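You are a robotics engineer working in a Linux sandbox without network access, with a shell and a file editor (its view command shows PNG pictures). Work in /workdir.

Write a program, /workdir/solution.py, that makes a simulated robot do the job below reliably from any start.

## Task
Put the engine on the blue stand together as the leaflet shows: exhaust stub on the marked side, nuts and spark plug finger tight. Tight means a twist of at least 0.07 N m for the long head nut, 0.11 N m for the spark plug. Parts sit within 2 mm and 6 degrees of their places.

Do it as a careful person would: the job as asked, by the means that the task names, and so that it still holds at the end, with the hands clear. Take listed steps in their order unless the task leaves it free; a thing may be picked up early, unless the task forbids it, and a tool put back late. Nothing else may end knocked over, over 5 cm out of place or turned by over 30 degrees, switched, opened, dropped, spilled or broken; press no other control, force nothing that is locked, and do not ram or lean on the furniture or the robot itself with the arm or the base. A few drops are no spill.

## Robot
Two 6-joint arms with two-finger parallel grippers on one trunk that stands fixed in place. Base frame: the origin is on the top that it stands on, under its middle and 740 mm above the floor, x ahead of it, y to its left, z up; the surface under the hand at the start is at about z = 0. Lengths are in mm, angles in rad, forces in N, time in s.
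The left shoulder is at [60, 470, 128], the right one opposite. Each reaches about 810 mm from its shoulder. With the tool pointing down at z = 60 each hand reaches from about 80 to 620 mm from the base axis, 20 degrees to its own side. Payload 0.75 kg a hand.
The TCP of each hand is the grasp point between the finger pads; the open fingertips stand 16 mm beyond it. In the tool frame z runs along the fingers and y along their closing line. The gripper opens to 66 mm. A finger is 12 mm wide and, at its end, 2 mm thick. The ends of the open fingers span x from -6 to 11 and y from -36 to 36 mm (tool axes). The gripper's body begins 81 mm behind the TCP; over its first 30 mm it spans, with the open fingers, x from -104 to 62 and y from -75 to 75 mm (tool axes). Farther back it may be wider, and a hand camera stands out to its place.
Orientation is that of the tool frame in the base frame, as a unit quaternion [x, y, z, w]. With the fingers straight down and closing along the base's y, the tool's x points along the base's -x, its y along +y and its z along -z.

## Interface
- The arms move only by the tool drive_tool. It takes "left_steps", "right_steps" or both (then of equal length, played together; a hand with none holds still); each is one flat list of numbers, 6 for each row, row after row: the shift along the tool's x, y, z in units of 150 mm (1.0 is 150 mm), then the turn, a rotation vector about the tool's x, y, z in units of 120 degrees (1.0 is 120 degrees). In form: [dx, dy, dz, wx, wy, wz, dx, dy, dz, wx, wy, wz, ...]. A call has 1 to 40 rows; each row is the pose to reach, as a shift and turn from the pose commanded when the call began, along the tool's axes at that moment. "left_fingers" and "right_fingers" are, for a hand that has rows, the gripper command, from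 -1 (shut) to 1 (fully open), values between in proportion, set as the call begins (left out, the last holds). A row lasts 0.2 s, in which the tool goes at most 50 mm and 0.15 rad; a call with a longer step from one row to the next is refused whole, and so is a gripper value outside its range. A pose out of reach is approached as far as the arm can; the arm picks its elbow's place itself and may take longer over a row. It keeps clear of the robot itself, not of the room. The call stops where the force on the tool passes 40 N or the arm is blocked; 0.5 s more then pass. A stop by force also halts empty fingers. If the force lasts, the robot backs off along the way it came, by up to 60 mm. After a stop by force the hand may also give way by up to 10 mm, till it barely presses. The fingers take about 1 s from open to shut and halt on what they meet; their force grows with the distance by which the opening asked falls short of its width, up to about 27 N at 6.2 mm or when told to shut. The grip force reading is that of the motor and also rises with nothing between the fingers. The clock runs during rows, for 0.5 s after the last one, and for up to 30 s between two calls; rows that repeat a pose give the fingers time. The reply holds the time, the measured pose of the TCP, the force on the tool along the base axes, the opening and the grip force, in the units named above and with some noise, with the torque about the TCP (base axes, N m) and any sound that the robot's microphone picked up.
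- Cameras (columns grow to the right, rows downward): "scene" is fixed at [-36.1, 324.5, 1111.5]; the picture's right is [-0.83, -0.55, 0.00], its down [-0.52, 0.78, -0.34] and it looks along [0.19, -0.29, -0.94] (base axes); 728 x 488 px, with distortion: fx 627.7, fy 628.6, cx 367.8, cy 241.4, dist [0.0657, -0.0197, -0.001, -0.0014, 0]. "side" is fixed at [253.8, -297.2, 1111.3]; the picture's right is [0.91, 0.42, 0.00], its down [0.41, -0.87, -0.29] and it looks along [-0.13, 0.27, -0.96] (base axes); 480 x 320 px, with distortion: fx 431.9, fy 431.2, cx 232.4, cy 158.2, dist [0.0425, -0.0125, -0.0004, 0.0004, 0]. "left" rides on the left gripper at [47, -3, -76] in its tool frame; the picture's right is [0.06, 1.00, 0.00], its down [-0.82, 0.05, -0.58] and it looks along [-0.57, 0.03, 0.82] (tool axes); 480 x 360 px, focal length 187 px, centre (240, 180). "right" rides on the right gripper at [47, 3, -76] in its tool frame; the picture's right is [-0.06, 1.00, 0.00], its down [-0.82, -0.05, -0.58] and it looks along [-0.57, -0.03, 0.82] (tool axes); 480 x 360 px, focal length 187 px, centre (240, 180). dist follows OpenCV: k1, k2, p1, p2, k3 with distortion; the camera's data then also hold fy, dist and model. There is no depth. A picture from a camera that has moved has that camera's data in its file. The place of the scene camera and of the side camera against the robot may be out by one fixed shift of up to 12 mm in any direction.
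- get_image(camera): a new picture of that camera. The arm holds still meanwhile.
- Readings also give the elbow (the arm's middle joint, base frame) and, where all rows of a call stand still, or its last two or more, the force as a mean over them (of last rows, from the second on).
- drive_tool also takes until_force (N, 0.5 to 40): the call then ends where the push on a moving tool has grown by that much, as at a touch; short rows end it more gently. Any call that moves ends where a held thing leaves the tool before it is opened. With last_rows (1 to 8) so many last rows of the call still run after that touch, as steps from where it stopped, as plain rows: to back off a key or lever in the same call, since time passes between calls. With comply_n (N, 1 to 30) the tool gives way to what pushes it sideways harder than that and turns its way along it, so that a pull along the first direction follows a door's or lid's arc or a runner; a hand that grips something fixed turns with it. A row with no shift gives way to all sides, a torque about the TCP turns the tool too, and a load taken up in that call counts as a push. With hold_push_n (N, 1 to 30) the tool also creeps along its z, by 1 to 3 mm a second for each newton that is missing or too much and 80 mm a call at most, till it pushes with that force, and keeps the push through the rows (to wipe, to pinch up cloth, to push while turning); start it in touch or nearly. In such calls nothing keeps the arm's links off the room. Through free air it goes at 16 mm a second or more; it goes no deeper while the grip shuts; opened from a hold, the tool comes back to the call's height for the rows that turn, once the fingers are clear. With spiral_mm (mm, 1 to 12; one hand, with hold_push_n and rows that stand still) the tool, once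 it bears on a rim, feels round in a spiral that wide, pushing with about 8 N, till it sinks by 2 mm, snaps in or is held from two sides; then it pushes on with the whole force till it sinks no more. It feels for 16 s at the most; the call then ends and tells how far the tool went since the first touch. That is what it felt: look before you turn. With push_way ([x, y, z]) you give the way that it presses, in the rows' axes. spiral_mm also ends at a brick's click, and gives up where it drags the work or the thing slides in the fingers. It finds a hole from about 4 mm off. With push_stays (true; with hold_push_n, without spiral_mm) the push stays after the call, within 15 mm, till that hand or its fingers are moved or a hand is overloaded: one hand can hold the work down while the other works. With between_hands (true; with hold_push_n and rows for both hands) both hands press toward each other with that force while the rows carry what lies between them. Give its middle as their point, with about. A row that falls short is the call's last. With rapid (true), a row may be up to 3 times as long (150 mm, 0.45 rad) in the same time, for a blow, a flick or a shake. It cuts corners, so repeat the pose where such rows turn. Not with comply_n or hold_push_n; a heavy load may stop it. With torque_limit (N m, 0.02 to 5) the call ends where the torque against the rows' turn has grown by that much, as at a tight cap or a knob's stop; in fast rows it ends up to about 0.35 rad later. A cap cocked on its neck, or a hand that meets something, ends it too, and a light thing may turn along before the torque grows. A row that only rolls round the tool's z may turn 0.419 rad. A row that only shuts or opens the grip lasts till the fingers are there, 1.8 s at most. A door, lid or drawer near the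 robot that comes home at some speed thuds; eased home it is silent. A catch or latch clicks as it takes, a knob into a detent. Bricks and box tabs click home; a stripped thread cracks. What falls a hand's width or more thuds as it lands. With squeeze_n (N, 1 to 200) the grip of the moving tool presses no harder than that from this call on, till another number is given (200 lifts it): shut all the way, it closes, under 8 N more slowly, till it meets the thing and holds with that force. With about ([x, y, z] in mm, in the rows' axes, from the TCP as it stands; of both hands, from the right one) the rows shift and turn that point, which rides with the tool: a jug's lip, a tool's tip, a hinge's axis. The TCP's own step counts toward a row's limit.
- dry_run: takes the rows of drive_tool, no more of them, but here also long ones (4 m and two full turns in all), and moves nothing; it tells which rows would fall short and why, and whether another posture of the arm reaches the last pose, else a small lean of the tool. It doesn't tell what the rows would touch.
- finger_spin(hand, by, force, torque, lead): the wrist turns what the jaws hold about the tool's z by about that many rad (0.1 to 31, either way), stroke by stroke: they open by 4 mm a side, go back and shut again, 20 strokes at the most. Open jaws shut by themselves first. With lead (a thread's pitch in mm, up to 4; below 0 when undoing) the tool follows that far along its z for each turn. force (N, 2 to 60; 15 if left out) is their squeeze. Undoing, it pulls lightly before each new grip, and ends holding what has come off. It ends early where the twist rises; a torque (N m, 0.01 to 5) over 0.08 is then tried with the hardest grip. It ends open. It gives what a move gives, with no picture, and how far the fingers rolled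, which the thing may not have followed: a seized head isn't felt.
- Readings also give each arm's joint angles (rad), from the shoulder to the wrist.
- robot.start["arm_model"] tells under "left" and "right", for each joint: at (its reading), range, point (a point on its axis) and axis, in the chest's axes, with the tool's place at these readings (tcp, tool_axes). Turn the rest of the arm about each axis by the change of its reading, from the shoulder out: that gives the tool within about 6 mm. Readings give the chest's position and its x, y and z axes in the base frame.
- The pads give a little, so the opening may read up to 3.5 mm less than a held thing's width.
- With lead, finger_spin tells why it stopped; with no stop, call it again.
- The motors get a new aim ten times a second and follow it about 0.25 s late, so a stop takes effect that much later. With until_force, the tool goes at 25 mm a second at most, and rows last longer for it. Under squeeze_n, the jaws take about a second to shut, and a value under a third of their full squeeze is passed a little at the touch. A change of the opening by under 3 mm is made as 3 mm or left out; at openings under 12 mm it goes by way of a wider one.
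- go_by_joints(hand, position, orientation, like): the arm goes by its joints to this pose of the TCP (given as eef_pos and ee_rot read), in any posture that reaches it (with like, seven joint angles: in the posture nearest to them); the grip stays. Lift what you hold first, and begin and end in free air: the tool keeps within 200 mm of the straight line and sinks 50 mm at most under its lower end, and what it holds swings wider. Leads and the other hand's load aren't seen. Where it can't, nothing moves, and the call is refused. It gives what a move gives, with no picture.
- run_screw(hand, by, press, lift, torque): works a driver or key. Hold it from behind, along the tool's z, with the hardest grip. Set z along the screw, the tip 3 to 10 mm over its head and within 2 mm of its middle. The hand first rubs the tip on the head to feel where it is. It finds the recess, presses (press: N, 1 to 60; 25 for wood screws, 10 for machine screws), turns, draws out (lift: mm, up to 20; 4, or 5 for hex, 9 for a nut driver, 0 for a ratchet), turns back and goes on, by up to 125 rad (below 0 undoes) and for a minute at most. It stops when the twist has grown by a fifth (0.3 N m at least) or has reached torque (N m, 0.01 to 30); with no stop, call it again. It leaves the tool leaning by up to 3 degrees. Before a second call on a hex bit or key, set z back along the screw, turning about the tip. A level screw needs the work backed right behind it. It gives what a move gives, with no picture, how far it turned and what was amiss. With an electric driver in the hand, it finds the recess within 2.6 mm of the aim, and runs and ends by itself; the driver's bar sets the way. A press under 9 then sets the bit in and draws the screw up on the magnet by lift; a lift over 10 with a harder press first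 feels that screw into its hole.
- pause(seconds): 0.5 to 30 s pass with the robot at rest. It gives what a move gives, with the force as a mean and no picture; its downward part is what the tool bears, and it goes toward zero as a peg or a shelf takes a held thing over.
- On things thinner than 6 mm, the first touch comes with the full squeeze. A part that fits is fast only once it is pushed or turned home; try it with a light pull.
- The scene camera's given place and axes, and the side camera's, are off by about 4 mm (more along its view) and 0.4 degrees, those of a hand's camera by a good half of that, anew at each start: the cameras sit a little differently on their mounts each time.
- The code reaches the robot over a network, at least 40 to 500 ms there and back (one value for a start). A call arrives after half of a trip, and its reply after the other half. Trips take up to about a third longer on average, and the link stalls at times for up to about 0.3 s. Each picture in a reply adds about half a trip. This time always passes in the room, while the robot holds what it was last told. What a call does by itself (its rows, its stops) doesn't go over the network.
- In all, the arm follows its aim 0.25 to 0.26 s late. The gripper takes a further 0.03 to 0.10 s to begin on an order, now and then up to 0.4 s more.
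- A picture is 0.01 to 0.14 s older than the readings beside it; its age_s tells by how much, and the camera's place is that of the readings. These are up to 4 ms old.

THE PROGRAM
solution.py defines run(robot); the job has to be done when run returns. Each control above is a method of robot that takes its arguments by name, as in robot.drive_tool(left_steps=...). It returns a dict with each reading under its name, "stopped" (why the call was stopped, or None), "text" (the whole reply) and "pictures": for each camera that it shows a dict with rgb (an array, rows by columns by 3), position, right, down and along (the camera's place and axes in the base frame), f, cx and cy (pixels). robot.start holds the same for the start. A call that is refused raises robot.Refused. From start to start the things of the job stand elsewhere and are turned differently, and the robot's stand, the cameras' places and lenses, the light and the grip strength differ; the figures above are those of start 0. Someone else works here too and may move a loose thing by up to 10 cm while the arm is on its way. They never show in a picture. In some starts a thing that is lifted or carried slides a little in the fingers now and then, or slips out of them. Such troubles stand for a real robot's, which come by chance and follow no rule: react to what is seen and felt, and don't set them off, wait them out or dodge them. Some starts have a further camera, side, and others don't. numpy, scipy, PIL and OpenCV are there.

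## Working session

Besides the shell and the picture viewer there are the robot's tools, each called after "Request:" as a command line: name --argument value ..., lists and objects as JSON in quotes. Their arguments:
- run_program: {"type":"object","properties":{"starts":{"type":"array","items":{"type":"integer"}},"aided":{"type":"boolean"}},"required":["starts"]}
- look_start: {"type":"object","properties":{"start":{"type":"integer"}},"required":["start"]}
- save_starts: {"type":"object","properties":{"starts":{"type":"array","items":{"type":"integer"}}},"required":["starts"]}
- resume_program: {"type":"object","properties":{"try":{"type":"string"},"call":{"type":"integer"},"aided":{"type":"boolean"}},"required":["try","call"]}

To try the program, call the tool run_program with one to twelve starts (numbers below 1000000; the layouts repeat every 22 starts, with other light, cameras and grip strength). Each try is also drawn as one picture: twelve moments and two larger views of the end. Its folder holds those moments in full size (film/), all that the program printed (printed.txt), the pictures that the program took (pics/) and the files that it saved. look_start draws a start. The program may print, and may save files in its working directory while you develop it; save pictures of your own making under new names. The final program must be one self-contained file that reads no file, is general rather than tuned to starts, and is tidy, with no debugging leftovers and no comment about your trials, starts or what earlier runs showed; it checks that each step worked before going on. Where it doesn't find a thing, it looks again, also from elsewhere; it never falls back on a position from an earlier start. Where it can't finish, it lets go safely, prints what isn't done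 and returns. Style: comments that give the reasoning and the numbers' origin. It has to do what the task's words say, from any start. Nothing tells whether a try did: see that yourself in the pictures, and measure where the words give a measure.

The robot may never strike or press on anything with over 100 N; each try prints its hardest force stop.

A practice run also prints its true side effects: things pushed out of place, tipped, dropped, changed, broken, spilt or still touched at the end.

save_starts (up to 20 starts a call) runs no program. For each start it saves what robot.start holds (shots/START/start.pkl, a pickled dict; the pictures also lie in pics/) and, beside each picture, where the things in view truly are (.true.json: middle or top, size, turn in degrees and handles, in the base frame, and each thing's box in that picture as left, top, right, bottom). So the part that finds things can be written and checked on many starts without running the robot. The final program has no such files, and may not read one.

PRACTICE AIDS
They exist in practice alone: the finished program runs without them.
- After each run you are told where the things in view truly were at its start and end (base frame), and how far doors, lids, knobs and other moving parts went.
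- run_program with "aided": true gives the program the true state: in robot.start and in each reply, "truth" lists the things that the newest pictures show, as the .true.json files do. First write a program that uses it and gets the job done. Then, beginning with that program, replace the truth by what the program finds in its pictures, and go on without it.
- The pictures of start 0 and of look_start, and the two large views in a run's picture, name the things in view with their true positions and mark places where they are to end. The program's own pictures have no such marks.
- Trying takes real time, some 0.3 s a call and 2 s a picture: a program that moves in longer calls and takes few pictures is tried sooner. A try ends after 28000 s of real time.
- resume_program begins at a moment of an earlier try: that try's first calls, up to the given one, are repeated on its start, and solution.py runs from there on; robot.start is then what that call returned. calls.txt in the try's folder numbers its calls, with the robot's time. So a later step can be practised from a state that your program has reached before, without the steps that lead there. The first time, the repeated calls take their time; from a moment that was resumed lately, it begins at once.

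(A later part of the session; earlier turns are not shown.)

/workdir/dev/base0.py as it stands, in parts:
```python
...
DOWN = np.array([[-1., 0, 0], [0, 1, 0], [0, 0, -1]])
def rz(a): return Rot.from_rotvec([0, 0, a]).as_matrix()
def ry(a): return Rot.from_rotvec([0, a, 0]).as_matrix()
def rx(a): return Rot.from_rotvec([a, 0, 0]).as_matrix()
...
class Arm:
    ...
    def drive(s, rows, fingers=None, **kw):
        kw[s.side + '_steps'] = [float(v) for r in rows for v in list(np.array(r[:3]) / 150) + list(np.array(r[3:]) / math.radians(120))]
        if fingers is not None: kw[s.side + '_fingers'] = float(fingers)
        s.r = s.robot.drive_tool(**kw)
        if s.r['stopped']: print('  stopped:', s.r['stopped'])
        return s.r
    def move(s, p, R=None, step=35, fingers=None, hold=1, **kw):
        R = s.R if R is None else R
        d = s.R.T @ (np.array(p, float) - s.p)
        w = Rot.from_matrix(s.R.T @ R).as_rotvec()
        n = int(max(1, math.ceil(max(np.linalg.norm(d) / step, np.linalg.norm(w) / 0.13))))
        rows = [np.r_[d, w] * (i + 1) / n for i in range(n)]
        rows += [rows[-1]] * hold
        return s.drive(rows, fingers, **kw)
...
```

Request:
run_program --starts '[0]' --aided true

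```text
start 0: the program ran to its end; ended at 44 s after 45 calls; force stops 0; side effects: none; picture: runs/004_start0/film.png
truly, at the start (base frame, mm): dowel sleeve middle [44.0, -169.0, 20.0], turned -70.0 degrees; dowel sleeve middle [61.0, -216.0, 20.0], turned -70.0 degrees; base gasket middle [99.0, 252.0, 22.0], turned -100.0 degrees; cylinder middle [280.0, 133.0, 39.0], turned -79.0 degrees; head gasket middle [80.0, 149.0, 22.0], turned -100.0 degrees; cylinder head middle [206.0, 376.0, 11.0], turned -98.0 degrees; head washer middle [91.0, -152.0, 22.0], turned -70.0 degrees; head washer middle [108.0, -199.0, 22.0], turned -70.0 degrees; head washer middle [125.0, -246.0, 22.0], turned -70.0 degrees; head washer middle [141.0, -293.0, 22.0], turned -70.0 degrees; long head nut middle [138.0, -135.0, 22.0], turned -70.0 degrees; long head nut middle [155.0, -182.0, 22.0], turned -70.0 degrees; long head nut middle [172.0, -229.0, 22.0], turned -70.0 degrees; long head nut middle [188.0, -277.0, 22.0], turned -70.0 degrees; spark plug middle [89.0, -296.0, 52.0], turned -70.0 degrees; engine leaflet middle [512.0, 214.0, 133.0], turned -86.0 degrees
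truly, at the end (base frame, mm): dowel sleeve middle [44.0, -169.0, 20.0], turned -70.0 degrees; dowel sleeve middle [61.0, -216.0, 20.0], turned -70.0 degrees; base gasket middle [99.0, 252.0, 22.0], turned -100.0 degrees; cylinder middle [280.0, 133.0, 39.0], turned -79.0 degrees; head gasket middle [80.0, 149.0, 22.0], turned -100.0 degrees; cylinder head middle [206.0, 376.0, 11.0], turned -98.0 degrees; head washer middle [91.0, -152.0, 22.0], turned -70.0 degrees; head washer middle [108.0, -199.0, 22.0], turned -70.0 degrees; head washer middle [125.0, -246.0, 22.0], turned -70.0 degrees; head washer middle [141.0, -293.0, 22.0], turned -70.0 degrees; long head nut middle [138.0, -135.0, 22.0], turned -70.0 degrees; long head nut middle [155.0, -182.0, 22.0], turned -70.0 degrees; long head nut middle [172.0, -229.0, 22.0], turned -70.0 degrees; spark plug middle [89.0, -296.0, 52.0], turned -70.0 degrees; engine parts board middle [121.0, -221.0, 14.0], turned -70.0 degrees; gasket rest middle [89.0, 201.0, 11.0], turned -100.0 degrees
210.3] [ -0.6 -48.3   0. ] F [3.1, -3.6, 0.3] T [0.0, 0.06, 0.0] w 65.9 0.1 q [0.869, 0.183, 0.0, 1.62, -0.81, 0.892, 1.251]
 left t=13.2 [467.3 245.3 206.6] [ -0.6 -48.2   0.6] F [2.1, -2.3, -0.3] T [0.04, 0.0, 0.07] w 65.9 0.0 q [0.714, -0.014, 0.0, 1.885, -0.801, 0.738, 1.185]
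 left t=14.6 [455.8 340.6 202.6] [ -0.4 -48.    0.2] F [2.6, -1.7, 0.2] T [0.02, 0.05, 0.08] w 65.9 0.0 q [0.48, -0.213, 0.0, 2.114, -0.681, 0.569, 0.937]
taken dict_keys(['stopped', 'text', 'taken', 'truth', 'pictures'])
 right t=20.4 [207.4   2.6 284.3] [ 1.1 -0.8  0.1] F [-0.6, -3.0, -2.2] T [1.29, -0.4, 0.04] w 65.9 0.1 q [1.271, 0.721, 0.0, 0.25, -0.009, 2.147, 1.264]
 right t=21.5 [172.4   3.2 266.1] [-2.2  0.1  0.3] F [0.9, 6.2, 2.7] T [-0.02, 0.04, 0.04] w 65.9 0.1 q [1.34, 0.618, 0.0, 0.513, -0.009, 2.049, 1.332]
 right t=23.2 [179.5  17.  271.4] [  0.7   0.  -27.5] F [0.1, 1.1, -0.3] T [0.43, -0.07, 0.08] w 65.9 0.0 q [1.33, 0.757, 0.0, 0.225, 0.002, 2.147, 1.81]
 right t=27.2 [199.3 -18.3 252.2] [-1.3  2.4 89.5] F [1.1, 6.7, 2.6] T [-0.05, -0.01, -0.09] w 65.9 0.1 q [1.272, 0.492, 0.0, 0.784, 0.0, 1.909, -0.29]
 right t=32.3 [ 131.  -217.8  131.7] [0.6 0.  0.1] F [-0.5, 0.7, 1.6] T [-0.03, -0.01, 0.0] w 65.9 0.1 q [1.295, -0.269, 0.0, 2.185, 0.003, 1.216, 1.29]
 right t=33.5 [ 129.3 -180.5   72.2] [-0.5  0.   0. ] F [-0.8, -2.3, -0.2] T [-0.04, 0.04, -0.01] w 65.9 0.1 q [1.337, -0.049, 0.0, 2.178, -0.002, 1.021, 1.339]
 right t=34.4 [ 129.2 -179.9   71.7] [-0.5  0.   0. ] F [0.0, -2.7, 0.2] T [-0.04, 0.05, 0.02] w 65.9 0.0 q [1.339, -0.047, 0.0, 2.176, -0.002, 1.021, 1.339]
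 right t=35.3 [ 129.2 -179.7   71.7] [-0.5  0.   0. ] F [0.1, -2.3, -0.8] T [-0.01, 0.05, 0.05] w 65.9 0.0 q [1.339, -0.047, 0.0, 2.176, -0.002, 1.019, 1.339]
 left t=37.6 [252.1 139.1 205.5] [ 0.  -0.7  0. ] F [-0.1, 0.1, 0.3] T [0.03, 0.01, -0.05] w 65.9 0.0 q [1.051, 0.075, 0.0, 1.555, -0.01, 1.506, 1.051]
 left t=39.1 [199.2 138.  125.9] [0.7 0.1 0.1] F [1.2, -3.0, 0.3] T [0.06, -0.01, -0.06] w 65.9 0.1 q [1.175, 0.065, 0.0, 1.84, -0.003, 1.25, 1.178]
 left t=40.3 [137.5 145.1 112.2] [0.3 0.3 0. ] F [1.4, -3.2, 1.0] T [0.01, -0.03, -0.03] w 65.9 0.0 q [1.333, -0.002, 0.0, 1.97, 0.005, 1.182, 1.332]
 left t=41.2 [137.5 145.2 112.1] [0.3 0.3 0. ] F [1.2, -2.5, 0.7] T [0.02, -0.02, -0.08] w 65.9 0.1 q [1.333, -0.003, 0.0, 1.972, 0.005, 1.18, 1.332]
 left t=43.5 [196.3 368.2 101.4] [-0.9  0.   0. ] F [1.3, -2.2, 0.8] T [0.02, -0.06, 0.03] w 65.9 0.1 q [0.628, -0.564, 0.0, 2.519, 0.014, 1.178, 0.621]
```

```bash
cd /workdir; ls runs/004_start0 runs/004_start0/pics | tr '\n' ' '; python3 -c "
import pickle,cv2,numpy as np
L=pickle.load(open('runs/004_start0/log.pkl','rb'))
for i in (13,14,18): print(L[i][2]['text'][:1800],'\n')
ims=[cv2.rotate(l[3]['pictures'][l[1]]['rgb'][:,:,::-1],cv2.ROTATE_180) for l in L[:8]]
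ims=[cv2.resize(im[100:360,60:420],None,fx=1.4,fy=1.4,interpolation=cv2.INTER_CUBIC) for im in ims]
cv2.imwrite('v/a.png',np.vstack([np.hstack(ims[:4]),np.hstack(ims[4:][::-1])]))
"
```

```text
runs/004_start0: calls.txt film film.png log.pkl pics printed.txt solution.py  runs/004_start0/pics: 000_left.json 000_left.png 000_right.json 000_right.png 000_scene.json 000_scene.png 000_side.json 000_side.png 003_left.json 003_left.png 006_left.json 006_left.png 008_left.json 008_left.png 010_left.json 010_left.png 012_left.json 012_left.png 015_left.json 015_left.png 017_left.json 017_left.png 019_left.json 019_left.png 023_right.json 023_right.png 025_right.json 025_right.png 028_right.json 028_right.png 030_right.json 030_right.png 034_right.json 034_right.png 036_right.json 036_right.png 038_right.json 038_right.png 040_right.json 040_right.png 043_left.json 043_left.png 045_left.json 045_left.png 047_left.json 047_left.png 049_left.json 049_left.png 052_left.json 052_left.png time_s: 33.5
left_eef_pos: [296.9, 300.8, 332.4]
left_ee_rot: [0.003, 1.0, 0.004, 0.007]
left_contact_force: [0.6, 1.3, -0.5]
left_torque: [0.0, 0.0, -0.04]
left_grip_width: 65.9
left_grasp_force: 0.1
left_joint angles: [0.63, -0.175, 0.0, 1.412, -0.016, 1.899, 0.618]
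left_elbow: [65.0, 466.0, 434.0]
right_eef_pos: [129.3, -180.5, 72.2]
right_ee_rot: [0.0, 1.0, -0.004, 0.0]
right_contact_force: [-0.8, -2.3, -0.2]
right_torque: [-0.04, 0.04, -0.01]
right_grip_width: 65.9
right_grasp_force: 0.1
right_joint angles: [1.337, -0.049, 0.0, 2.178, -0.002, 1.021, 1.339]
right_elbow: [69.9, -427.0, 430.9]
right hand out of reach, approached as far as the arm can: row 3 (row 3: the arm would meet the robot's body; short by 4.0 mm and 0.0 rad)
right joints allow a turn about the tool's z of: [1.571, 0.0]
chest position: [0.1, 0.0, 127.9]
chest axes: [[1.0, 0.0, 0.0], [0.0, 1.0, 0.0], [0.0, 0.0, 1.0]] 

time_s: 34.4
left_eef_pos: [296.9, 300.8, 332.4]
left_ee_rot: [0.003, 1.0, 0.004, 0.007]
left_contact_force: [0.3, 0.6, -1.2]
left_torque: [0.01, 0.01, -0.03]
left_grip_width: 65.9
left_grasp_force: 0.2
left_joint angles: [0.63, -0.175, 0.0, 1.412, -0.016, 1.899, 0.618]
left_elbow: [65.0, 466.0, 434.0]
right_eef_pos: [129.2, -179.9, 71.7]
right_ee_rot: [0.0, 1.0, -0.004, 0.0]
right_contact_force: [0.0, -2.7, 0.2]
right_torque: [-0.04, 0.05, 0.02]
right_grip_width: 65.9
right_grasp_force: 0.0
right_joint angles: [1.339, -0.047, 0.0, 2.176, -0.002, 1.021, 1.339]
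right_elbow: [70.0, -426.0, 429.9]
right hand out of reach, approached as far as the arm can: row 1 (row 1: the arm would meet the robot's body; short by 37.0 mm and 0.0 rad)
right joints allow a turn about the tool's z of: [1.571, 0.0]
chest position: [0.1, 0.0, 127.9]
chest axes: [[1.0, 0.0, 0.0], [0.0, 1.0, 0.0], [0.0, 0.0, 1.0]] 

time_s: 40.3
left_eef_pos: [137.5, 145.1, 112.2]
left_ee_rot: [0.0, 1.0, 0.003, -0.003]
left_contact_force: [1.4, -3.2, 1.0]
left_torque: [0.01, -0.03, -0.03]
left_grip_width: 65.9
left_grasp_force: 0.0
left_joint angles: [1.333, -0.002, 0.0, 1.97, 0.005, 1.182, 1.332]
left_elbow: [73.9, 412.9, 427.8]
left hand out of reach, approached as far as the arm can: row 3 (row 3: the arm would meet the robot's body; short by 20.0 mm and 0.0 rad)
right_eef_pos: [129.2, -179.3, 71.3]
right_ee_rot: [0.0, 1.0, -0.005, 0.0]
right_contact_force: [-1.4, -2.9, -0.2]
right_torque: [0.01, -0.01, 0.03]
right_grip_width: 65.9
right_grasp_force: 0.1
right_joint angles: [1.339, -0.044, 0.0, 2.173, -0.002, 1.021, 1.339]
right_elbow: [71.0, -424.9, 430.0]
left joints allow a turn about the tool's z of: [0.349, -1.571]
chest position: [0.1, 0.0, 127.9]
chest axes: [[1.0, 0.0, 0.0], [0.0, 1.0, 0.0], [0.0, 0.0, 1.0]] 
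```

View /workdir/v/a.png

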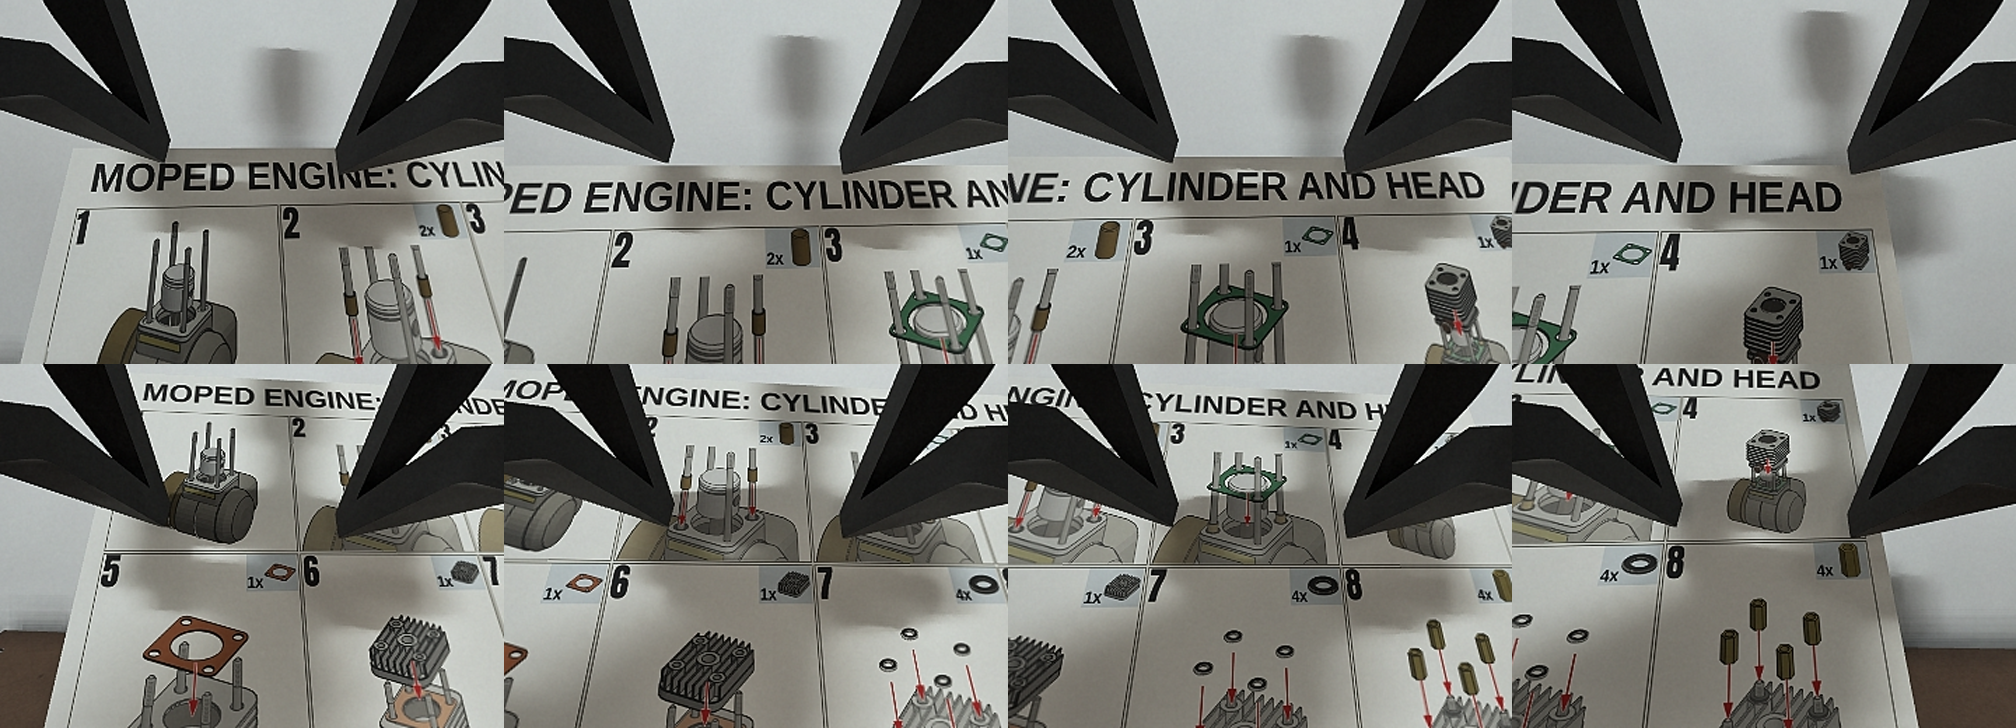

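```bash
cd /workdir; python3 -c "
import pickle,cv2,numpy as np
L=pickle.load(open('runs/004_start0/log.pkl','rb'))
g=lambda i:L[i][3]['pictures'][L[i][1]]['rgb'][:,:,::-1]
ims=[cv2.resize(g(i)[0:220,90:390],None,fx=2,fy=2,interpolation=cv2.INTER_CUBIC) for i in (8,9,10,11,12,13,17,18,20)]
cv2.imwrite('v/a.png',np.vstack([np.hstack(ims[:3]),np.hstack(ims[3:6]),np.hstack(ims[6:9])]))
"
```

```text
(no output)
```

View /workdir/v/a.png

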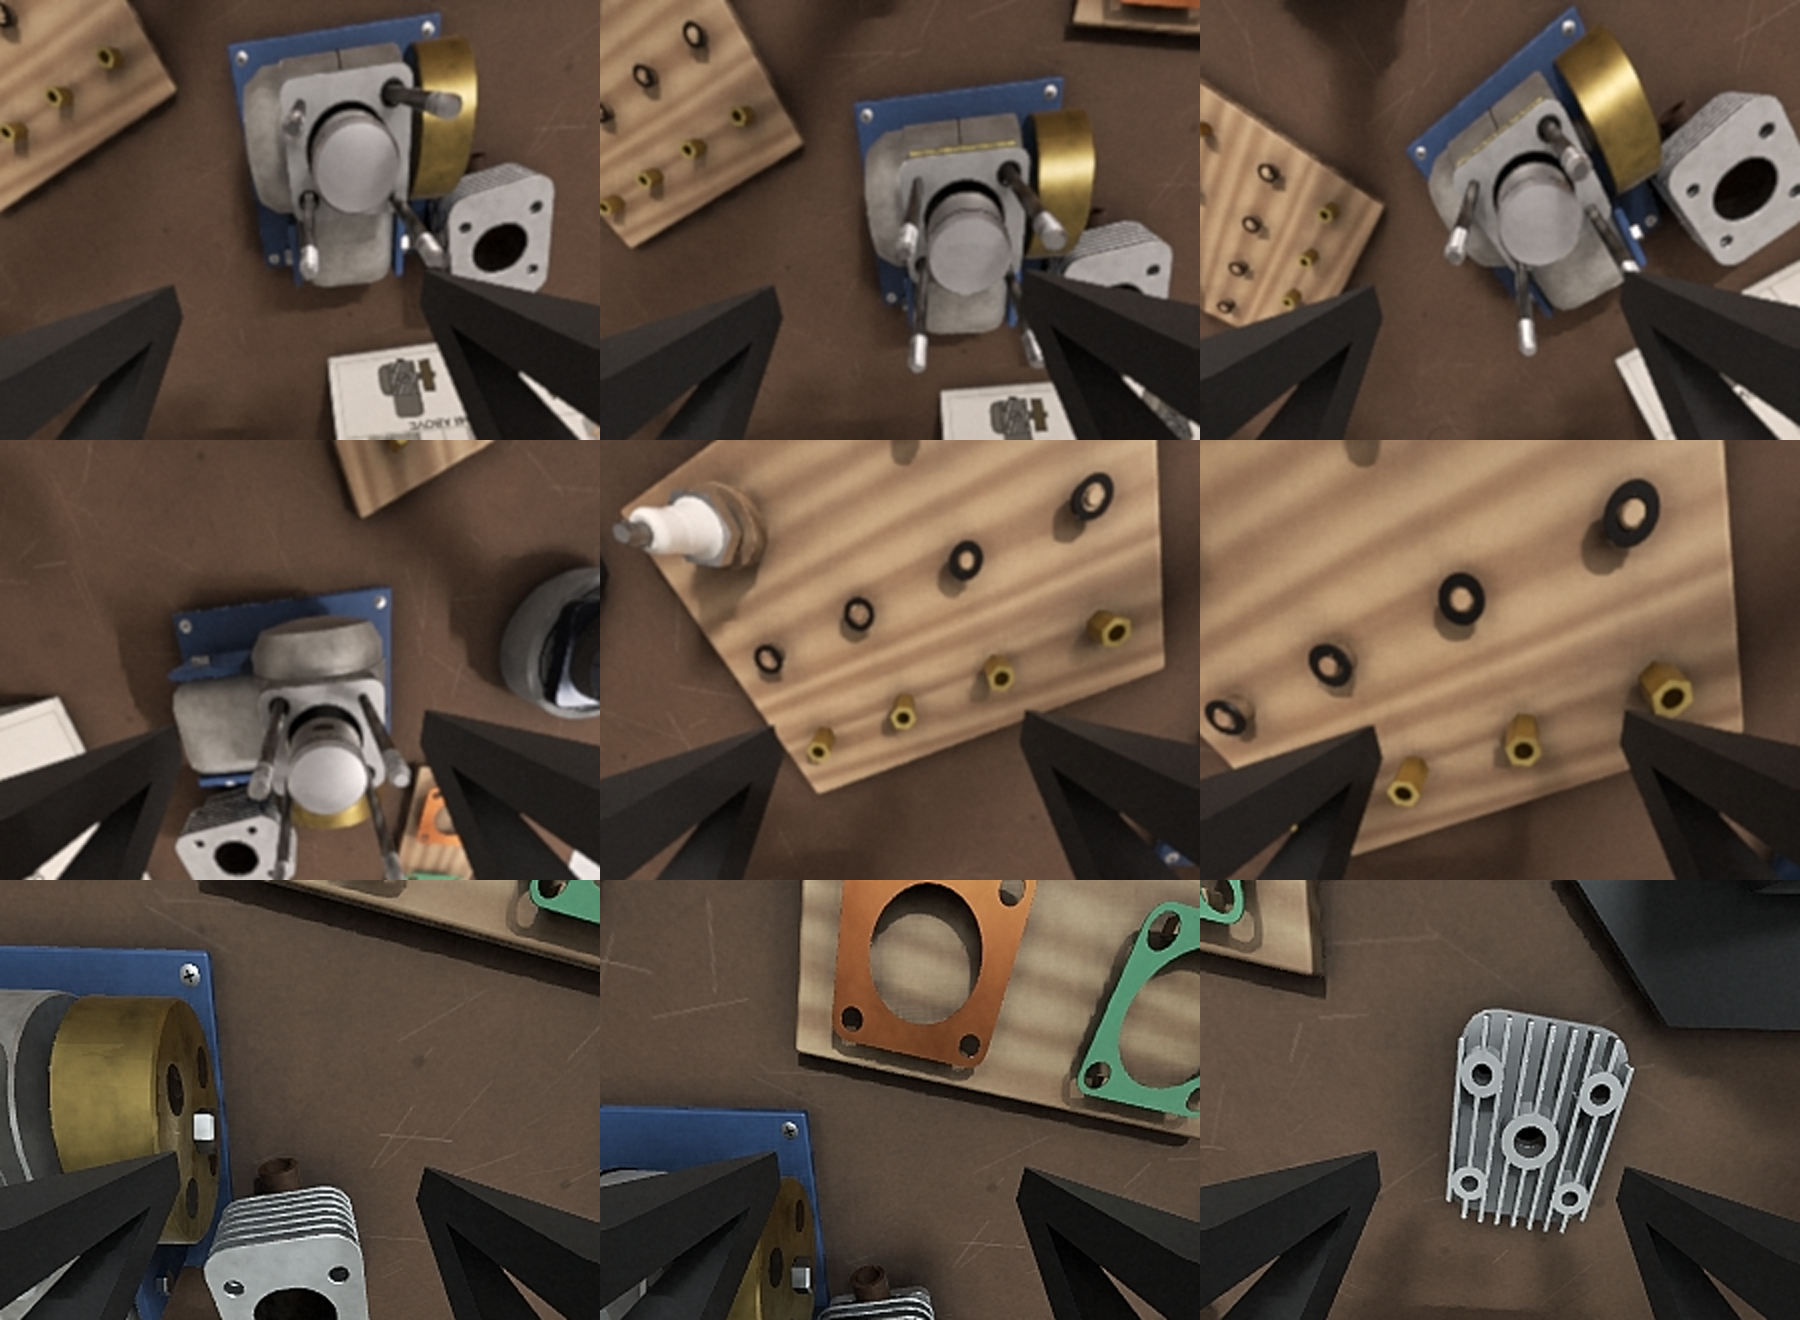

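```bash
cd /workdir; cat >> dev/base0.py <<'EOF'
def dry(A, poses):
    rows = []
    for p, R in poses:
        rows += list(A.R.T @ (np.array(p, float) - A.p) / 150) + list(Rot.from_matrix(A.R.T @ R).as_rotvec() / math.radians(120))
    return A.robot.dry_run(**{A.side + '_steps': [float(v) for v in rows]})
EOF
cat > dev/e2.py <<'EOF'
def run(robot):
    L, Rr = Arm(robot, 'left'), Arm(robot, 'right')
    L.move([250, 250, 200], DOWN)
    for yaw in (0, -90, 90):
        R = rz(math.radians(yaw)) @ DOWN
        r = dry(L, [([250, 250, 100], R)] + [([60, y, 30], R) for y in range(260, 60, -20)])
        print(yaw, r.keys(), r['text'])
    r = dry(L, [([200, 10, z], DOWN) for z in range(200, 360, 20)])
    print(r['text'])
EOF
cat dev/base0.py dev/e2.py > solution.py
```

```text
(no output)
```

Request:
run_program --starts '[0]'

```text
start 0: the program ran to its end; ended at 3 s after 5 calls; force stops 0; side effects: none; picture: runs/005_start0/film.png
truly, at the start (base frame, mm): dowel sleeve middle [44.0, -169.0, 20.0], turned -70.0 degrees; dowel sleeve middle [61.0, -216.0, 20.0], turned -70.0 degrees; base gasket middle [99.0, 252.0, 22.0], turned -100.0 degrees; cylinder middle [280.0, 133.0, 39.0], turned -79.0 degrees; head gasket middle [80.0, 149.0, 22.0], turned -100.0 degrees; cylinder head middle [206.0, 376.0, 11.0], turned -98.0 degrees; head washer middle [91.0, -152.0, 22.0], turned -70.0 degrees; head washer middle [108.0, -199.0, 22.0], turned -70.0 degrees; head washer middle [125.0, -246.0, 22.0], turned -70.0 degrees; head washer middle [141.0, -293.0, 22.0], turned -70.0 degrees; long head nut middle [138.0, -135.0, 22.0], turned -70.0 degrees; long head nut middle [155.0, -182.0, 22.0], turned -70.0 degrees; long head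 nut middle [172.0, -229.0, 22.0], turned -70.0 degrees; long head nut middle [188.0, -277.0, 22.0], turned -70.0 degrees; spark plug middle [89.0, -296.0, 52.0], turned -70.0 degrees; engine leaflet middle [512.0, 214.0, 133.0], turned -86.0 degrees
truly, at the end (base frame, mm): dowel sleeve middle [44.0, -169.0, 20.0], turned -70.0 degrees; dowel sleeve middle [61.0, -216.0, 20.0], turned -70.0 degrees; base gasket middle [99.0, 252.0, 22.0], turned -100.0 degrees; cylinder middle [280.0, 133.0, 39.0], turned -79.0 degrees; head gasket middle [80.0, 149.0, 22.0], turned -100.0 degrees; cylinder head middle [206.0, 376.0, 11.0], turned -98.0 degrees; head washer middle [91.0, -152.0, 22.0], turned -70.0 degrees; head washer middle [108.0, -199.0, 22.0], turned -70.0 degrees; head washer middle [125.0, -246.0, 22.0], turned -70.0 degrees; head washer middle [141.0, -293.0, 22.0], turned -70.0 degrees; long head nut middle [138.0, -135.0, 22.0], turned -70.0 degrees; long head nut middle [155.0, -182.0, 22.0], turned -70.0 degrees; long head nut middle [172.0, -229.0, 22.0], turned -70.0 degrees; long head nut middle [188.0, -277.0, 22.0], turned -70.0 degrees; spark plug middle [89.0, -296.0, 52.0], turned -70.0 degrees; gasket rest middle [89.0, 201.0, 11.0], turned -100.0 degrees
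0 dict_keys(['stopped', 'text', 'left hand would fall short', 'pictures']) left hand would fall short: row 2, 3, 4, 5, 6, 7, 8, 9, 10, 11 (row 2: the arm would meet the robot's body; short by 58.0 mm and 0.0 rad; no clear posture reaches the last pose from here; it does with the tool turned by [0.0, 0.524, 0.0] rad about the base axes)
-90 dict_keys(['stopped', 'text', 'left hand would fall short', 'pictures']) left hand would fall short: row 2, 3, 4, 5, 6, 7, 8, 9, 10, 11 (row 2: the arm would meet the robot's body; short by 56.0 mm and 0.0 rad; no clear posture reaches the last pose from here; it does with the tool turned by [0.0, 0.524, 0.0] rad about the base axes)
90 dict_keys(['stopped', 'text', 'left hand would fall short', 'pictures']) left hand would fall short: row 2, 3, 4, 5, 6, 7, 8, 9, 10, 11 (row 2: the arm would meet the robot's body; short by 56.0 mm and 0.0 rad; no clear posture reaches the last pose from here; it does with the tool turned by [0.0, 0.524, 0.0] rad about the base axes)
left hand would fall short: row 6, 7, 8 (row 6: joint 5 at its end (1 is at the shoulder); short by 7.0 mm and 0.0 rad; no clear posture reaches the last pose from here; it does with the tool turned by [-0.524, 0.0, 0.0] rad about the base axes)
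```

```bash
cd /workdir; cat > dev/e2.py <<'EOF'
import re
def run(robot):
    L, Rr = Arm(robot, 'left'), Arm(robot, 'right')
    for A, sg in ((L, 1), (Rr, -1)):
        A.move([250, 250 * sg, 200], DOWN)
        for rad, z in ((200, 30), (300, 30), (400, 30), (450, 150), (450, 250), (500, 230), (540, 200), (300, 200)):
            angs = [60, 70, 73, 74, 75, 75.5, 76, 76.5, 77, 77.5, 78, 79, 80, 82, 85, 90, 95, 100, 105, 110, 120]
            r = dry(A, [([60 + rad * math.cos(math.radians(a)), sg * (470 - rad * math.sin(math.radians(a))), z], DOWN) for a in angs])
            m = re.search(r'row ([\d, ]+) \((.*)', r['text'])
            print(A.side, rad, z, [angs[int(i) - 1] for i in m.group(1).split(',')] if m else None, m.group(2) if m else r['text'])
EOF
cat dev/base0.py dev/e2.py > solution.py; python3 - <<'EOF'
import json,glob,math
for i in range(22):
    T={}
    for f in glob.glob(f'/workdir/shots/{i}/pics/*.true.json'):
        for t in json.load(open(f))['things']:
            T[(t['name'],tuple(t['centre']))]=t
    out=[]
    for n in ['dowel sleeve','head washer','long head nut','spark plug','base gasket','head gasket','cylinder']:
        out.append(n.split()[-1][:3]+' '+' '.join('%d/%d'%(math.degrees(math.atan2(470-abs(k[1][1]),k[1][0]-60)),math.hypot(470-abs(k[1][1]),k[1][0]-60)) for k in sorted(T) if k[0]==n))
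    print(i,' | '.join(out))
EOF
```

```text
0 sle 93/301 89/254 | was 84/319 79/275 73/233 65/194 | nut 76/343 71/303 65/265 56/231 | plu 80/176 | gas 79/221 | gas 86/321 | cyl 56/402
1 sle 102/307 100/258 | was 93/318 90/271 86/224 79/178 | nut 84/336 80/290 75/248 67/208 | plu 96/175 | gas 85/211 | gas 92/310 | cyl 61/312
2 sle 84/306 82/354 | was 80/196 77/245 75/294 74/344 | nut 65/191 65/240 65/290 65/340 | plu 91/227 | gas 93/240 | gas 91/343 | cyl 64/306
3 sle 91/242 83/203 | was 82/274 74/240 63/213 50/196 | nut 76/311 68/282 58/259 47/244 | plu 60/153 | gas 91/257 | gas 92/361 | cyl 62/280
4 sle  | was  | nut 84/326 80/282 73/241 65/204 | plu 94/163 | gas 86/156 | gas 90/259 | cyl 59/280
5 sle 79/327 79/378 | was 65/238 68/285 70/334 72/383 | nut 55/256 59/302 62/348 65/395 | plu 78/243 | gas 82/189 | gas 89/289 | cyl 56/283
6 sle 65/335 64/385 | was 54/236 55/285 56/335 57/385 | nut 43/246 46/294 48/343 50/392 | plu 66/250 | gas 94/179 | gas 95/283 | cyl 58/304
7 sle 87/305 86/255 | was 79/315 75/268 71/221 65/177 | nut 70/333 66/288 60/246 53/207 | plu 82/172 | gas 83/222 | gas 85/326 | cyl 55/301
8 sle  | was 36/181 40/228 42/277 44/326 | nut 22/201 28/244 32/291 35/338 | plu 52/186 | gas 99/182 | gas 94/284 | cyl 53/305
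9 sle 86/277 85/326 | was 77/171 76/221 76/271 76/321 | nut 60/177 64/225 66/274 67/324 | plu 92/194 | gas 81/218 | gas 89/316 | cyl 50/332
10 sle 58/334 57/383 | was 49/231 49/281 49/331 49/381 | nut 37/238 39/287 41/336 42/385 | plu 60/250 | gas 102/156 | gas 99/260 | cyl 51/295
11 sle 78/327 | was 69/224 69/274 70/325 70/374 | nut 56/233 59/281 61/331 62/379 | plu 81/242 | gas 77/184 | gas 89/276 | cyl 44/301
12 sle 83/354 79/309 | was 76/377 71/334 66/294 59/257 | nut 69/403 65/364 59/328 52/296 | plu 70/235 | gas 104/183 | gas 99/286 | cyl 49/304
13 sle  | was 75/376 72/330 68/284 63/242 | nut 68/396 65/353 60/311 54/272 | plu 75/232 | gas 94/258 | gas 94/362 | cyl 60/284
14 sle 80/295 77/342 | was 79/184 74/231 71/278 68/327 | nut 63/171 62/220 61/270 60/320 | plu 89/222 | gas 88/220 | gas 95/319 | cyl 66/366
15 sle  | was 66/341 61/299 55/259 46/225 | nut 59/368 54/331 47/295 39/264 | plu 59/201 | gas 97/169 | gas 100/273 | cyl 60/273
16 sle 67/279 59/240 | was 59/311 52/277 43/249 32/227 | nut 53/348 46/317 38/292 29/275 | plu 41/187 | gas 93/222 | gas 90/326 | cyl 69/364
17 sle 86/277 82/321 | was 90/166 82/208 77/254 73/301 | nut 74/142 69/190 66/239 64/288 | plu 99/209 | gas 96/167 | gas 91/270 | cyl 58/272
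18 sle 45/210 32/184 | was 38/251 28/231 15/220 2/220 | nut 34/295 24/278 14/270 3/270 | plu 5/169 | gas 86/216 | gas 90/319 | cyl 65/352
19 sle  | was  | nut 88/206 82/249 78/295 | plu 113/250 | gas 102/202 | gas 100/306 | cyl 69/304
20 sle  | was 67/297 48/257 | nut 69/367 62/340 54/319 45/306 | plu 55/214 | gas 87/199 | gas 93/299 | cyl 58/246
21 sle 62/321 56/279 | was 54/348 49/309 33/243 42/274 | nut 48/380 43/345 28/287 36/314 | plu 44/213 | gas 100/235 | gas 91/329 | cyl 58/373
```

Request:
run_program --starts '[0]'

```text
start 0: the program ran to its end; ended at 6 s after 18 calls; force stops 0; side effects: none; picture: runs/006_start0/film.png
truly, at the start (base frame, mm): dowel sleeve middle [44.0, -169.0, 20.0], turned -70.0 degrees; dowel sleeve middle [61.0, -216.0, 20.0], turned -70.0 degrees; base gasket middle [99.0, 252.0, 22.0], turned -100.0 degrees; cylinder middle [280.0, 133.0, 39.0], turned -79.0 degrees; head gasket middle [80.0, 149.0, 22.0], turned -100.0 degrees; cylinder head middle [206.0, 376.0, 11.0], turned -98.0 degrees; head washer middle [91.0, -152.0, 22.0], turned -70.0 degrees; head washer middle [108.0, -199.0, 22.0], turned -70.0 degrees; head washer middle [125.0, -246.0, 22.0], turned -70.0 degrees; head washer middle [141.0, -293.0, 22.0], turned -70.0 degrees; long head nut middle [138.0, -135.0, 22.0], turned -70.0 degrees; long head nut middle [155.0, -182.0, 22.0], turned -70.0 degrees; long head nut middle [172.0, -229.0, 22.0], turned -70.0 degrees; long head nut middle [188.0, -277.0, 22.0], turned -70.0 degrees; spark plug middle [89.0, -296.0, 52.0], turned -70.0 degrees; engine leaflet middle [512.0, 214.0, 133.0], turned -86.0 degrees
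truly, at the end (base frame, mm): dowel sleeve middle [44.0, -169.0, 20.0], turned -70.0 degrees; dowel sleeve middle [61.0, -216.0, 20.0], turned -70.0 degrees; base gasket middle [99.0, 252.0, 22.0], turned -100.0 degrees; cylinder middle [280.0, 133.0, 39.0], turned -79.0 degrees; head gasket middle [80.0, 149.0, 22.0], turned -100.0 degrees; cylinder head middle [206.0, 376.0, 11.0], turned -98.0 degrees; head washer middle [91.0, -152.0, 22.0], turned -70.0 degrees; head washer middle [108.0, -199.0, 22.0], turned -70.0 degrees; head washer middle [125.0, -246.0, 22.0], turned -70.0 degrees; head washer middle [141.0, -293.0, 22.0], turned -70.0 degrees; long head nut middle [138.0, -135.0, 22.0], turned -70.0 degrees; long head nut middle [155.0, -182.0, 22.0], turned -70.0 degrees; long head nut middle [172.0, -229.0, 22.0], turned -70.0 degrees; long head nut middle [188.0, -277.0, 22.0], turned -70.0 degrees; spark plug middle [89.0, -296.0, 52.0], turned -70.0 degrees; engine parts board middle [121.0, -221.0, 14.0], turned -70.0 degrees
 90, 95, 100, 105, 110, 120] row 9: the arm would meet the robot's body; short by 3.0 mm and 0.0 rad; no clear posture reaches the last pose from here)
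left 450 250 [77, 77.5, 78, 79, 80, 82, 85, 90, 95, 100, 105, 110, 120] row 9: the arm would meet the robot's body; short by 4.0 mm and 0.0 rad; no clear posture reaches the last pose from here)
left 500 230 [77, 77.5, 78, 79, 80, 82, 85, 90, 95, 100, 105, 110, 120] row 9: the arm would meet the robot's body; short by 3.0 mm and 0.0 rad; no clear posture reaches the last pose from here)
left 540 200 [60, 75, 76, 76.5, 77, 77.5, 78, 79, 80, 82, 85, 90, 95, 100, 105, 110, 120] row 1: the arm is stretched; short by 4.0 mm and 0.0 rad; no clear posture reaches the last pose from here)
left 300 200 [77, 77.5, 78, 79, 80, 82, 85, 90, 95, 100, 105, 110, 120] row 9: the arm would meet the robot's body; short by 4.0 mm and 0.0 rad; no clear posture reaches the last pose from here)
right 200 30 [77.5, 78, 79, 80, 82, 85, 90, 95, 100, 105, 110, 120] row 10: the arm would meet the robot's body; short by 4.0 mm and 0.0 rad; no clear posture reaches the last pose from here)
right 300 30 [77.5, 78, 79, 80, 82, 85, 90, 95, 100, 105, 110, 120] row 10: the arm would meet the robot's body; short by 5.0 mm and 0.0 rad; no clear posture reaches the last pose from here)
right 400 30 [77, 77.5, 78, 79, 80, 82, 85, 90, 95, 100, 105, 110, 120] row 9: the arm would meet the robot's body; short by 3.0 mm and 0.0 rad; no clear posture reaches the last pose from here)
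right 450 150 [77, 77.5, 78, 79, 80, 82, 85, 90, 95, 100, 105, 110, 120] row 9: the arm would meet the robot's body; short by 5.0 mm and 0.0 rad; no clear posture reaches the last pose from here)
right 450 250 [77, 77.5, 78, 79, 80, 82, 85, 90, 95, 100, 105, 110, 120] row 9: the arm would meet the robot's body; short by 6.0 mm and 0.0 rad; no clear posture reaches the last pose from here)
right 500 230 [77, 77.5, 78, 79, 80, 82, 85, 90, 95, 100, 105, 110, 120] row 9: the arm would meet the robot's body; short by 6.0 mm and 0.0 rad; no clear posture reaches the last pose from here)
right 540 200 [76.5, 77, 77.5, 78, 79, 80, 82, 85, 90, 95, 100, 105, 110, 120] row 8: the arm would meet the robot's body; short by 4.0 mm and 0.0 rad; no clear posture reaches the last pose from here)
right 300 200 [77, 77.5, 78, 79, 80, 82, 85, 90, 95, 100, 105, 110, 120] row 9: the arm would meet the robot's body; short by 4.0 mm and 0.0 rad; no clear posture reaches the last pose from here)
```

```bash
cd /workdir; cat runs/006*/printed.txt | cut -c1-260
```

```text
left 200 30 [77.5, 78, 79, 80, 82, 85, 90, 95, 100, 105, 110, 120] row 10: the arm would meet the robot's body; short by 5.0 mm and 0.0 rad; no clear posture reaches the last pose from here)
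left 300 30 [77.5, 78, 79, 80, 82, 85, 90, 95, 100, 105, 110, 120] row 10: the arm would meet the robot's body; short by 5.0 mm and 0.0 rad; no clear posture reaches the last pose from here)
left 400 30 [77.5, 78, 79, 80, 82, 85, 90, 95, 100, 105, 110, 120] row 10: the arm would meet the robot's body; short by 7.0 mm and 0.0 rad; no clear posture reaches the last pose from here)
left 450 150 [77, 77.5, 78, 79, 80, 82, 85, 90, 95, 100, 105, 110, 120] row 9: the arm would meet the robot's body; short by 3.0 mm and 0.0 rad; no clear posture reaches the last pose from here)
left 450 250 [77, 77.5, 78, 79, 80, 82, 85, 90, 95, 100, 105, 110, 120] row 9: the arm would meet the robot's body; short by 4.0 mm and 0.0 rad; no clear posture reaches the last pose from here)
left 500 230 [77, 77.5, 78, 79, 80, 82, 85, 90, 95, 100, 105, 110, 120] row 9: the arm would meet the robot's body; short by 3.0 mm and 0.0 rad; no clear posture reaches the last pose from here)
left 540 200 [60, 75, 76, 76.5, 77, 77.5, 78, 79, 80, 82, 85, 90, 95, 100, 105, 110, 120] row 1: the arm is stretched; short by 4.0 mm and 0.0 rad; no clear posture reaches the last pose from here)
left 300 200 [77, 77.5, 78, 79, 80, 82, 85, 90, 95, 100, 105, 110, 120] row 9: the arm would meet the robot's body; short by 4.0 mm and 0.0 rad; no clear posture reaches the last pose from here)
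right 200 30 [77.5, 78, 79, 80, 82, 85, 90, 95, 100, 105, 110, 120] row 10: the arm would meet the robot's body; short by 4.0 mm and 0.0 rad; no clear posture reaches the last pose from here)
right 300 30 [77.5, 78, 79, 80, 82, 85, 90, 95, 100, 105, 110, 120] row 10: the arm would meet the robot's body; short by 5.0 mm and 0.0 rad; no clear posture reaches the last pose from here)
right 400 30 [77, 77.5, 78, 79, 80, 82, 85, 90, 95, 100, 105, 110, 120] row 9: the arm would meet the robot's body; short by 3.0 mm and 0.0 rad; no clear posture reaches the last pose from here)
right 450 150 [77, 77.5, 78, 79, 80, 82, 85, 90, 95, 100, 105, 110, 120] row 9: the arm would meet the robot's body; short by 5.0 mm and 0.0 rad; no clear posture reaches the last pose from here)
right 450 250 [77, 77.5, 78, 79, 80, 82, 85, 90, 95, 100, 105, 110, 120] row 9: the arm would meet the robot's body; short by 6.0 mm and 0.0 rad; no clear posture reaches the last pose from here)
right 500 230 [77, 77.5, 78, 79, 80, 82, 85, 90, 95, 100, 105, 110, 120] row 9: the arm would meet the robot's body; short by 6.0 mm and 0.0 rad; no clear posture reaches the last pose from here)
right 540 200 [76.5, 77, 77.5, 78, 79, 80, 82, 85, 90, 95, 100, 105, 110, 120] row 8: the arm would meet the robot's body; short by 4.0 mm and 0.0 rad; no clear posture reaches the last pose from here)
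right 300 200 [77, 77.5, 78, 79, 80, 82, 85, 90, 95, 100, 105, 110, 120] row 9: the arm would meet the robot's body; short by 4.0 mm and 0.0 rad; no clear posture reaches the last pose from here)
```

```bash
cd /workdir
cat > dev/kin.py <<'EOF'

SHOULDER = {'left': np.array([60., 470, 128]), 'right': np.array([60., -470, 128])}
SIGN = {'left': -1, 'right': 1}
UPPER, BEND, FORE, HAND = math.hypot(300, 60), math.atan2(60, 300), 300., 200.
TOOL0 = np.array([[0, 0, 1.], [0, 1, 0], [-1, 0, 0]])

def fk(side, q):
    s = SIGN[side]
    R1 = rz(s * q[0])
    e = SHOULDER[side] + R1 @ ry(q[1] + BEND) @ [0, 0, UPPER]
    R3 = R1 @ ry(q[1] + q[2] - math.pi / 2)
    w = e + R3[:, 0] * FORE
    R = R3 @ rx(s * q[3]) @ ry(q[4]) @ rx(s * q[5]) @ TOOL0
    return w + HAND * R[:, 2], R

def ik(side, p, R):
    s = SIGN[side]
    w = np.array(p, float) - HAND * R[:, 2] - SHOULDER[side]
    r, d = math.hypot(w[0], w[1]), np.linalg.norm(w)
    if d > UPPER + FORE - 1: return None
    q1 = math.atan2(w[1], w[0])
    bend = math.acos((d * d - UPPER ** 2 - FORE ** 2) / (2 * UPPER * FORE))
    q2 = math.atan2(r, w[2]) - math.atan2(FORE * math.sin(bend), UPPER + FORE * math.cos(bend)) - BEND
    q3 = bend + BEND
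    M = (rz(q1) @ ry(q2 + q3 - math.pi / 2)).T @ R @ TOOL0.T
    q5 = math.acos(np.clip(M[0, 0], -1, 1))
    q4 = math.atan2(M[1, 0], -M[2, 0])
    q6 = math.atan2(M[0, 1], M[0, 2])
    return np.array([s * q1, q2, q3, s * q4, q5, s * q6])

def slack(side, p, R):
    q = ik(side, p, R)
    if q is None: return -1
    return min(1.325 - q[0], 2.19 - q[4], (q[2] - 0.4) / 2, 3.0 - q[2], 3.0 - abs(q[5]), 3.0 - abs(q[3]), 1.2 - q[1], q[4] - 0.2)

def pose(yaw, tilt=0, roll=0):
    return rz(math.radians(yaw)) @ ry(math.radians(tilt)) @ DOWN @ rz(math.radians(roll))

def jmove(A, p, R, fingers=None, hold=1):
    q0, q1 = ik(A.side, A.p, A.R), ik(A.side, p, R)
    if q0 is None: q0 = np.delete(A['joint angles'], 2)
    P = [fk(A.side, q0 + (q1 - q0) * t) for t in np.linspace(0, 1, 201)]
    rows, last = [], P[0]
    for i, (pp, RR) in enumerate(P):
        if i == 200 or np.linalg.norm(pp - last[0]) > 35 or Rot.from_matrix(last[1].T @ RR).magnitude() > 0.115:
            rows.append((pp, RR)); last = (pp, RR)
    rows += [rows[-1]] * hold
    p0, R0 = P[0]
    while rows:
        part, rows = rows[:20], rows[20:]
        A.drive([np.r_[R0.T @ (pp - p0), Rot.from_matrix(R0.T @ RR).as_rotvec()] for pp, RR in part], fingers)
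        p0, R0 = part[-1]
EOF
python3 - <<'EOF'
exec(open('dev/base0.py').read()); exec(open('dev/kin.py').read())
L=pickle.load(open('runs/004_start0/log.pkl','rb'))
for l in L[::3]:
    sd=l[1]; r=l[2]; q=np.delete(r[sd+'_joint angles'],2); p,R=fk(sd,q)
    Rm=Rot.from_quat(r[sd+'_ee_rot']).as_matrix()
    print(sd,np.round(p-r[sd+'_eef_pos'],1),np.round(np.degrees(Rot.from_matrix(R.T@Rm).as_rotvec()),2),np.round(ik(sd,r[sd+'_eef_pos'],Rm)-q,3))
for i in range(24):
    s=pickle.load(open(f'shots/{i}/start.pkl','rb'))
    print(i,[ (round(float(np.abs(cv2.Laplacian(cv2.GaussianBlur(s['pictures'][c]['rgb'][120:200,60:200,1].astype(np.float32),(0,0),.6),-1)).max()/np.ptp(s['pictures'][c]['rgb'][120:200,60:200,1])),2), int(np.median(s['pictures'][c]['rgb'])), s['pictures'][c]['f']) for c in ('left','right')], s['chest position'])
EOF
```

```text
left [ 0.6 -0.1  0.2] [-0.06  0.03 -0.01] [ 0.001 -0.001  0.002 -0.002  0.001  0.002]
left [ 0.3 -0.5 -0.5] [-0.09  0.07 -0.01] [-0.     0.    -0.003  0.     0.004 -0.002]
left [ 0.6 -0.9  0.3] [-0.11  0.07 -0.1 ] [-0.    -0.002  0.003  0.     0.002  0.002]
right [ 0.4  0.  -0.5] [-0.07  0.05 -0.11] [ 0.    -0.001 -0.     0.001 -0.    -0.001]
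right [-0.1  0.4 -0. ] [-0.   -0.    0.11] [-0.001 -0.001  0.001 -0.     0.     0.001]
right [-0.2  0.6 -0.1] [0.08 0.01 0.06] [-0.001 -0.001  0.001 -0.     0.002  0.   ]
left [ 0.4 -0.3 -0.1] [ 0.06 -0.03  0.05] [ 0.001 -0.002  0.002 -0.    -0.001  0.   ]
0 [(0.95, 63, 187.3), (0.49, 74, 187.3)] [0.1, 0.0, 127.9]
1 [(0.44, 72, 187.3), (0.42, 75, 187.3)] [0.0, 0.0, 128.1]
2 [(0.69, 63, 187.3), (0.36, 67, 187.3)] [0.1, 0.1, 128.1]
3 [(0.37, 80, 187.3), (0.91, 100, 187.3)] [-0.0, -0.1, 127.9]
4 [(0.42, 57, 187.3), (0.47, 50, 187.3)] [0.0, -0.0, 128.1]
5 [(0.62, 58, 187.3), (0.8, 63, 187.3)] [0.2, -0.0, 128.1]
6 [(0.39, 82, 187.3), (0.41, 78, 187.3)] [-0.2, 0.1, 127.9]
7 [(0.67, 69, 187.3), (0.42, 62, 187.3)] [-0.1, 0.0, 127.8]
8 [(0.82, 60, 187.3), (0.36, 78, 187.3)] [-0.1, 0.1, 128.0]
9 [(1.16, 75, 187.3), (0.62, 63, 187.3)] [0.1, -0.0, 127.9]
10 [(0.66, 69, 187.3), (0.52, 67, 187.3)] [-0.0, 0.0, 128.0]
11 [(0.58, 60, 187.3), (0.23, 71, 187.3)] [0.1, 0.1, 128.1]
12 [(0.72, 67, 187.3), (0.16, 63, 187.3)] [0.0, 0.1, 127.9]
13 [(0.79, 63, 187.3), (0.76, 69, 187.3)] [0.2, -0.0, 128.1]
14 [(0.88, 105, 187.3), (0.74, 75, 187.3)] [-0.0, 0.0, 127.9]
15 [(0.87, 86, 187.3), (0.55, 81, 187.3)] [0.1, -0.1, 128.1]
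16 [(0.65, 63, 187.3), (0.44, 55, 187.3)] [-0.2, 0.1, 127.8]
17 [(0.85, 66, 187.3), (0.9, 57, 187.3)] [-0.0, 0.0, 128.1]
18 [(0.43, 73, 187.3), (0.69, 62, 187.3)] [0.0, 0.0, 127.9]
19 [(0.48, 62, 187.3), (0.71, 76, 187.3)] [0.1, -0.2, 127.9]
20 [(0.56, 81, 187.3), (0.45, 67, 187.3)] [-0.2, -0.0, 127.8]
21 [(0.97, 53, 187.3), (0.36, 71, 187.3)] [-0.0, 0.1, 128.0]
22 [(0.97, 77, 187.3), (0.97, 71, 187.3)] [0.2, -0.1, 128.1]
23 [(0.88, 63, 187.3), (0.92, 65, 187.3)] [0.1, -0.2, 128.0]
```

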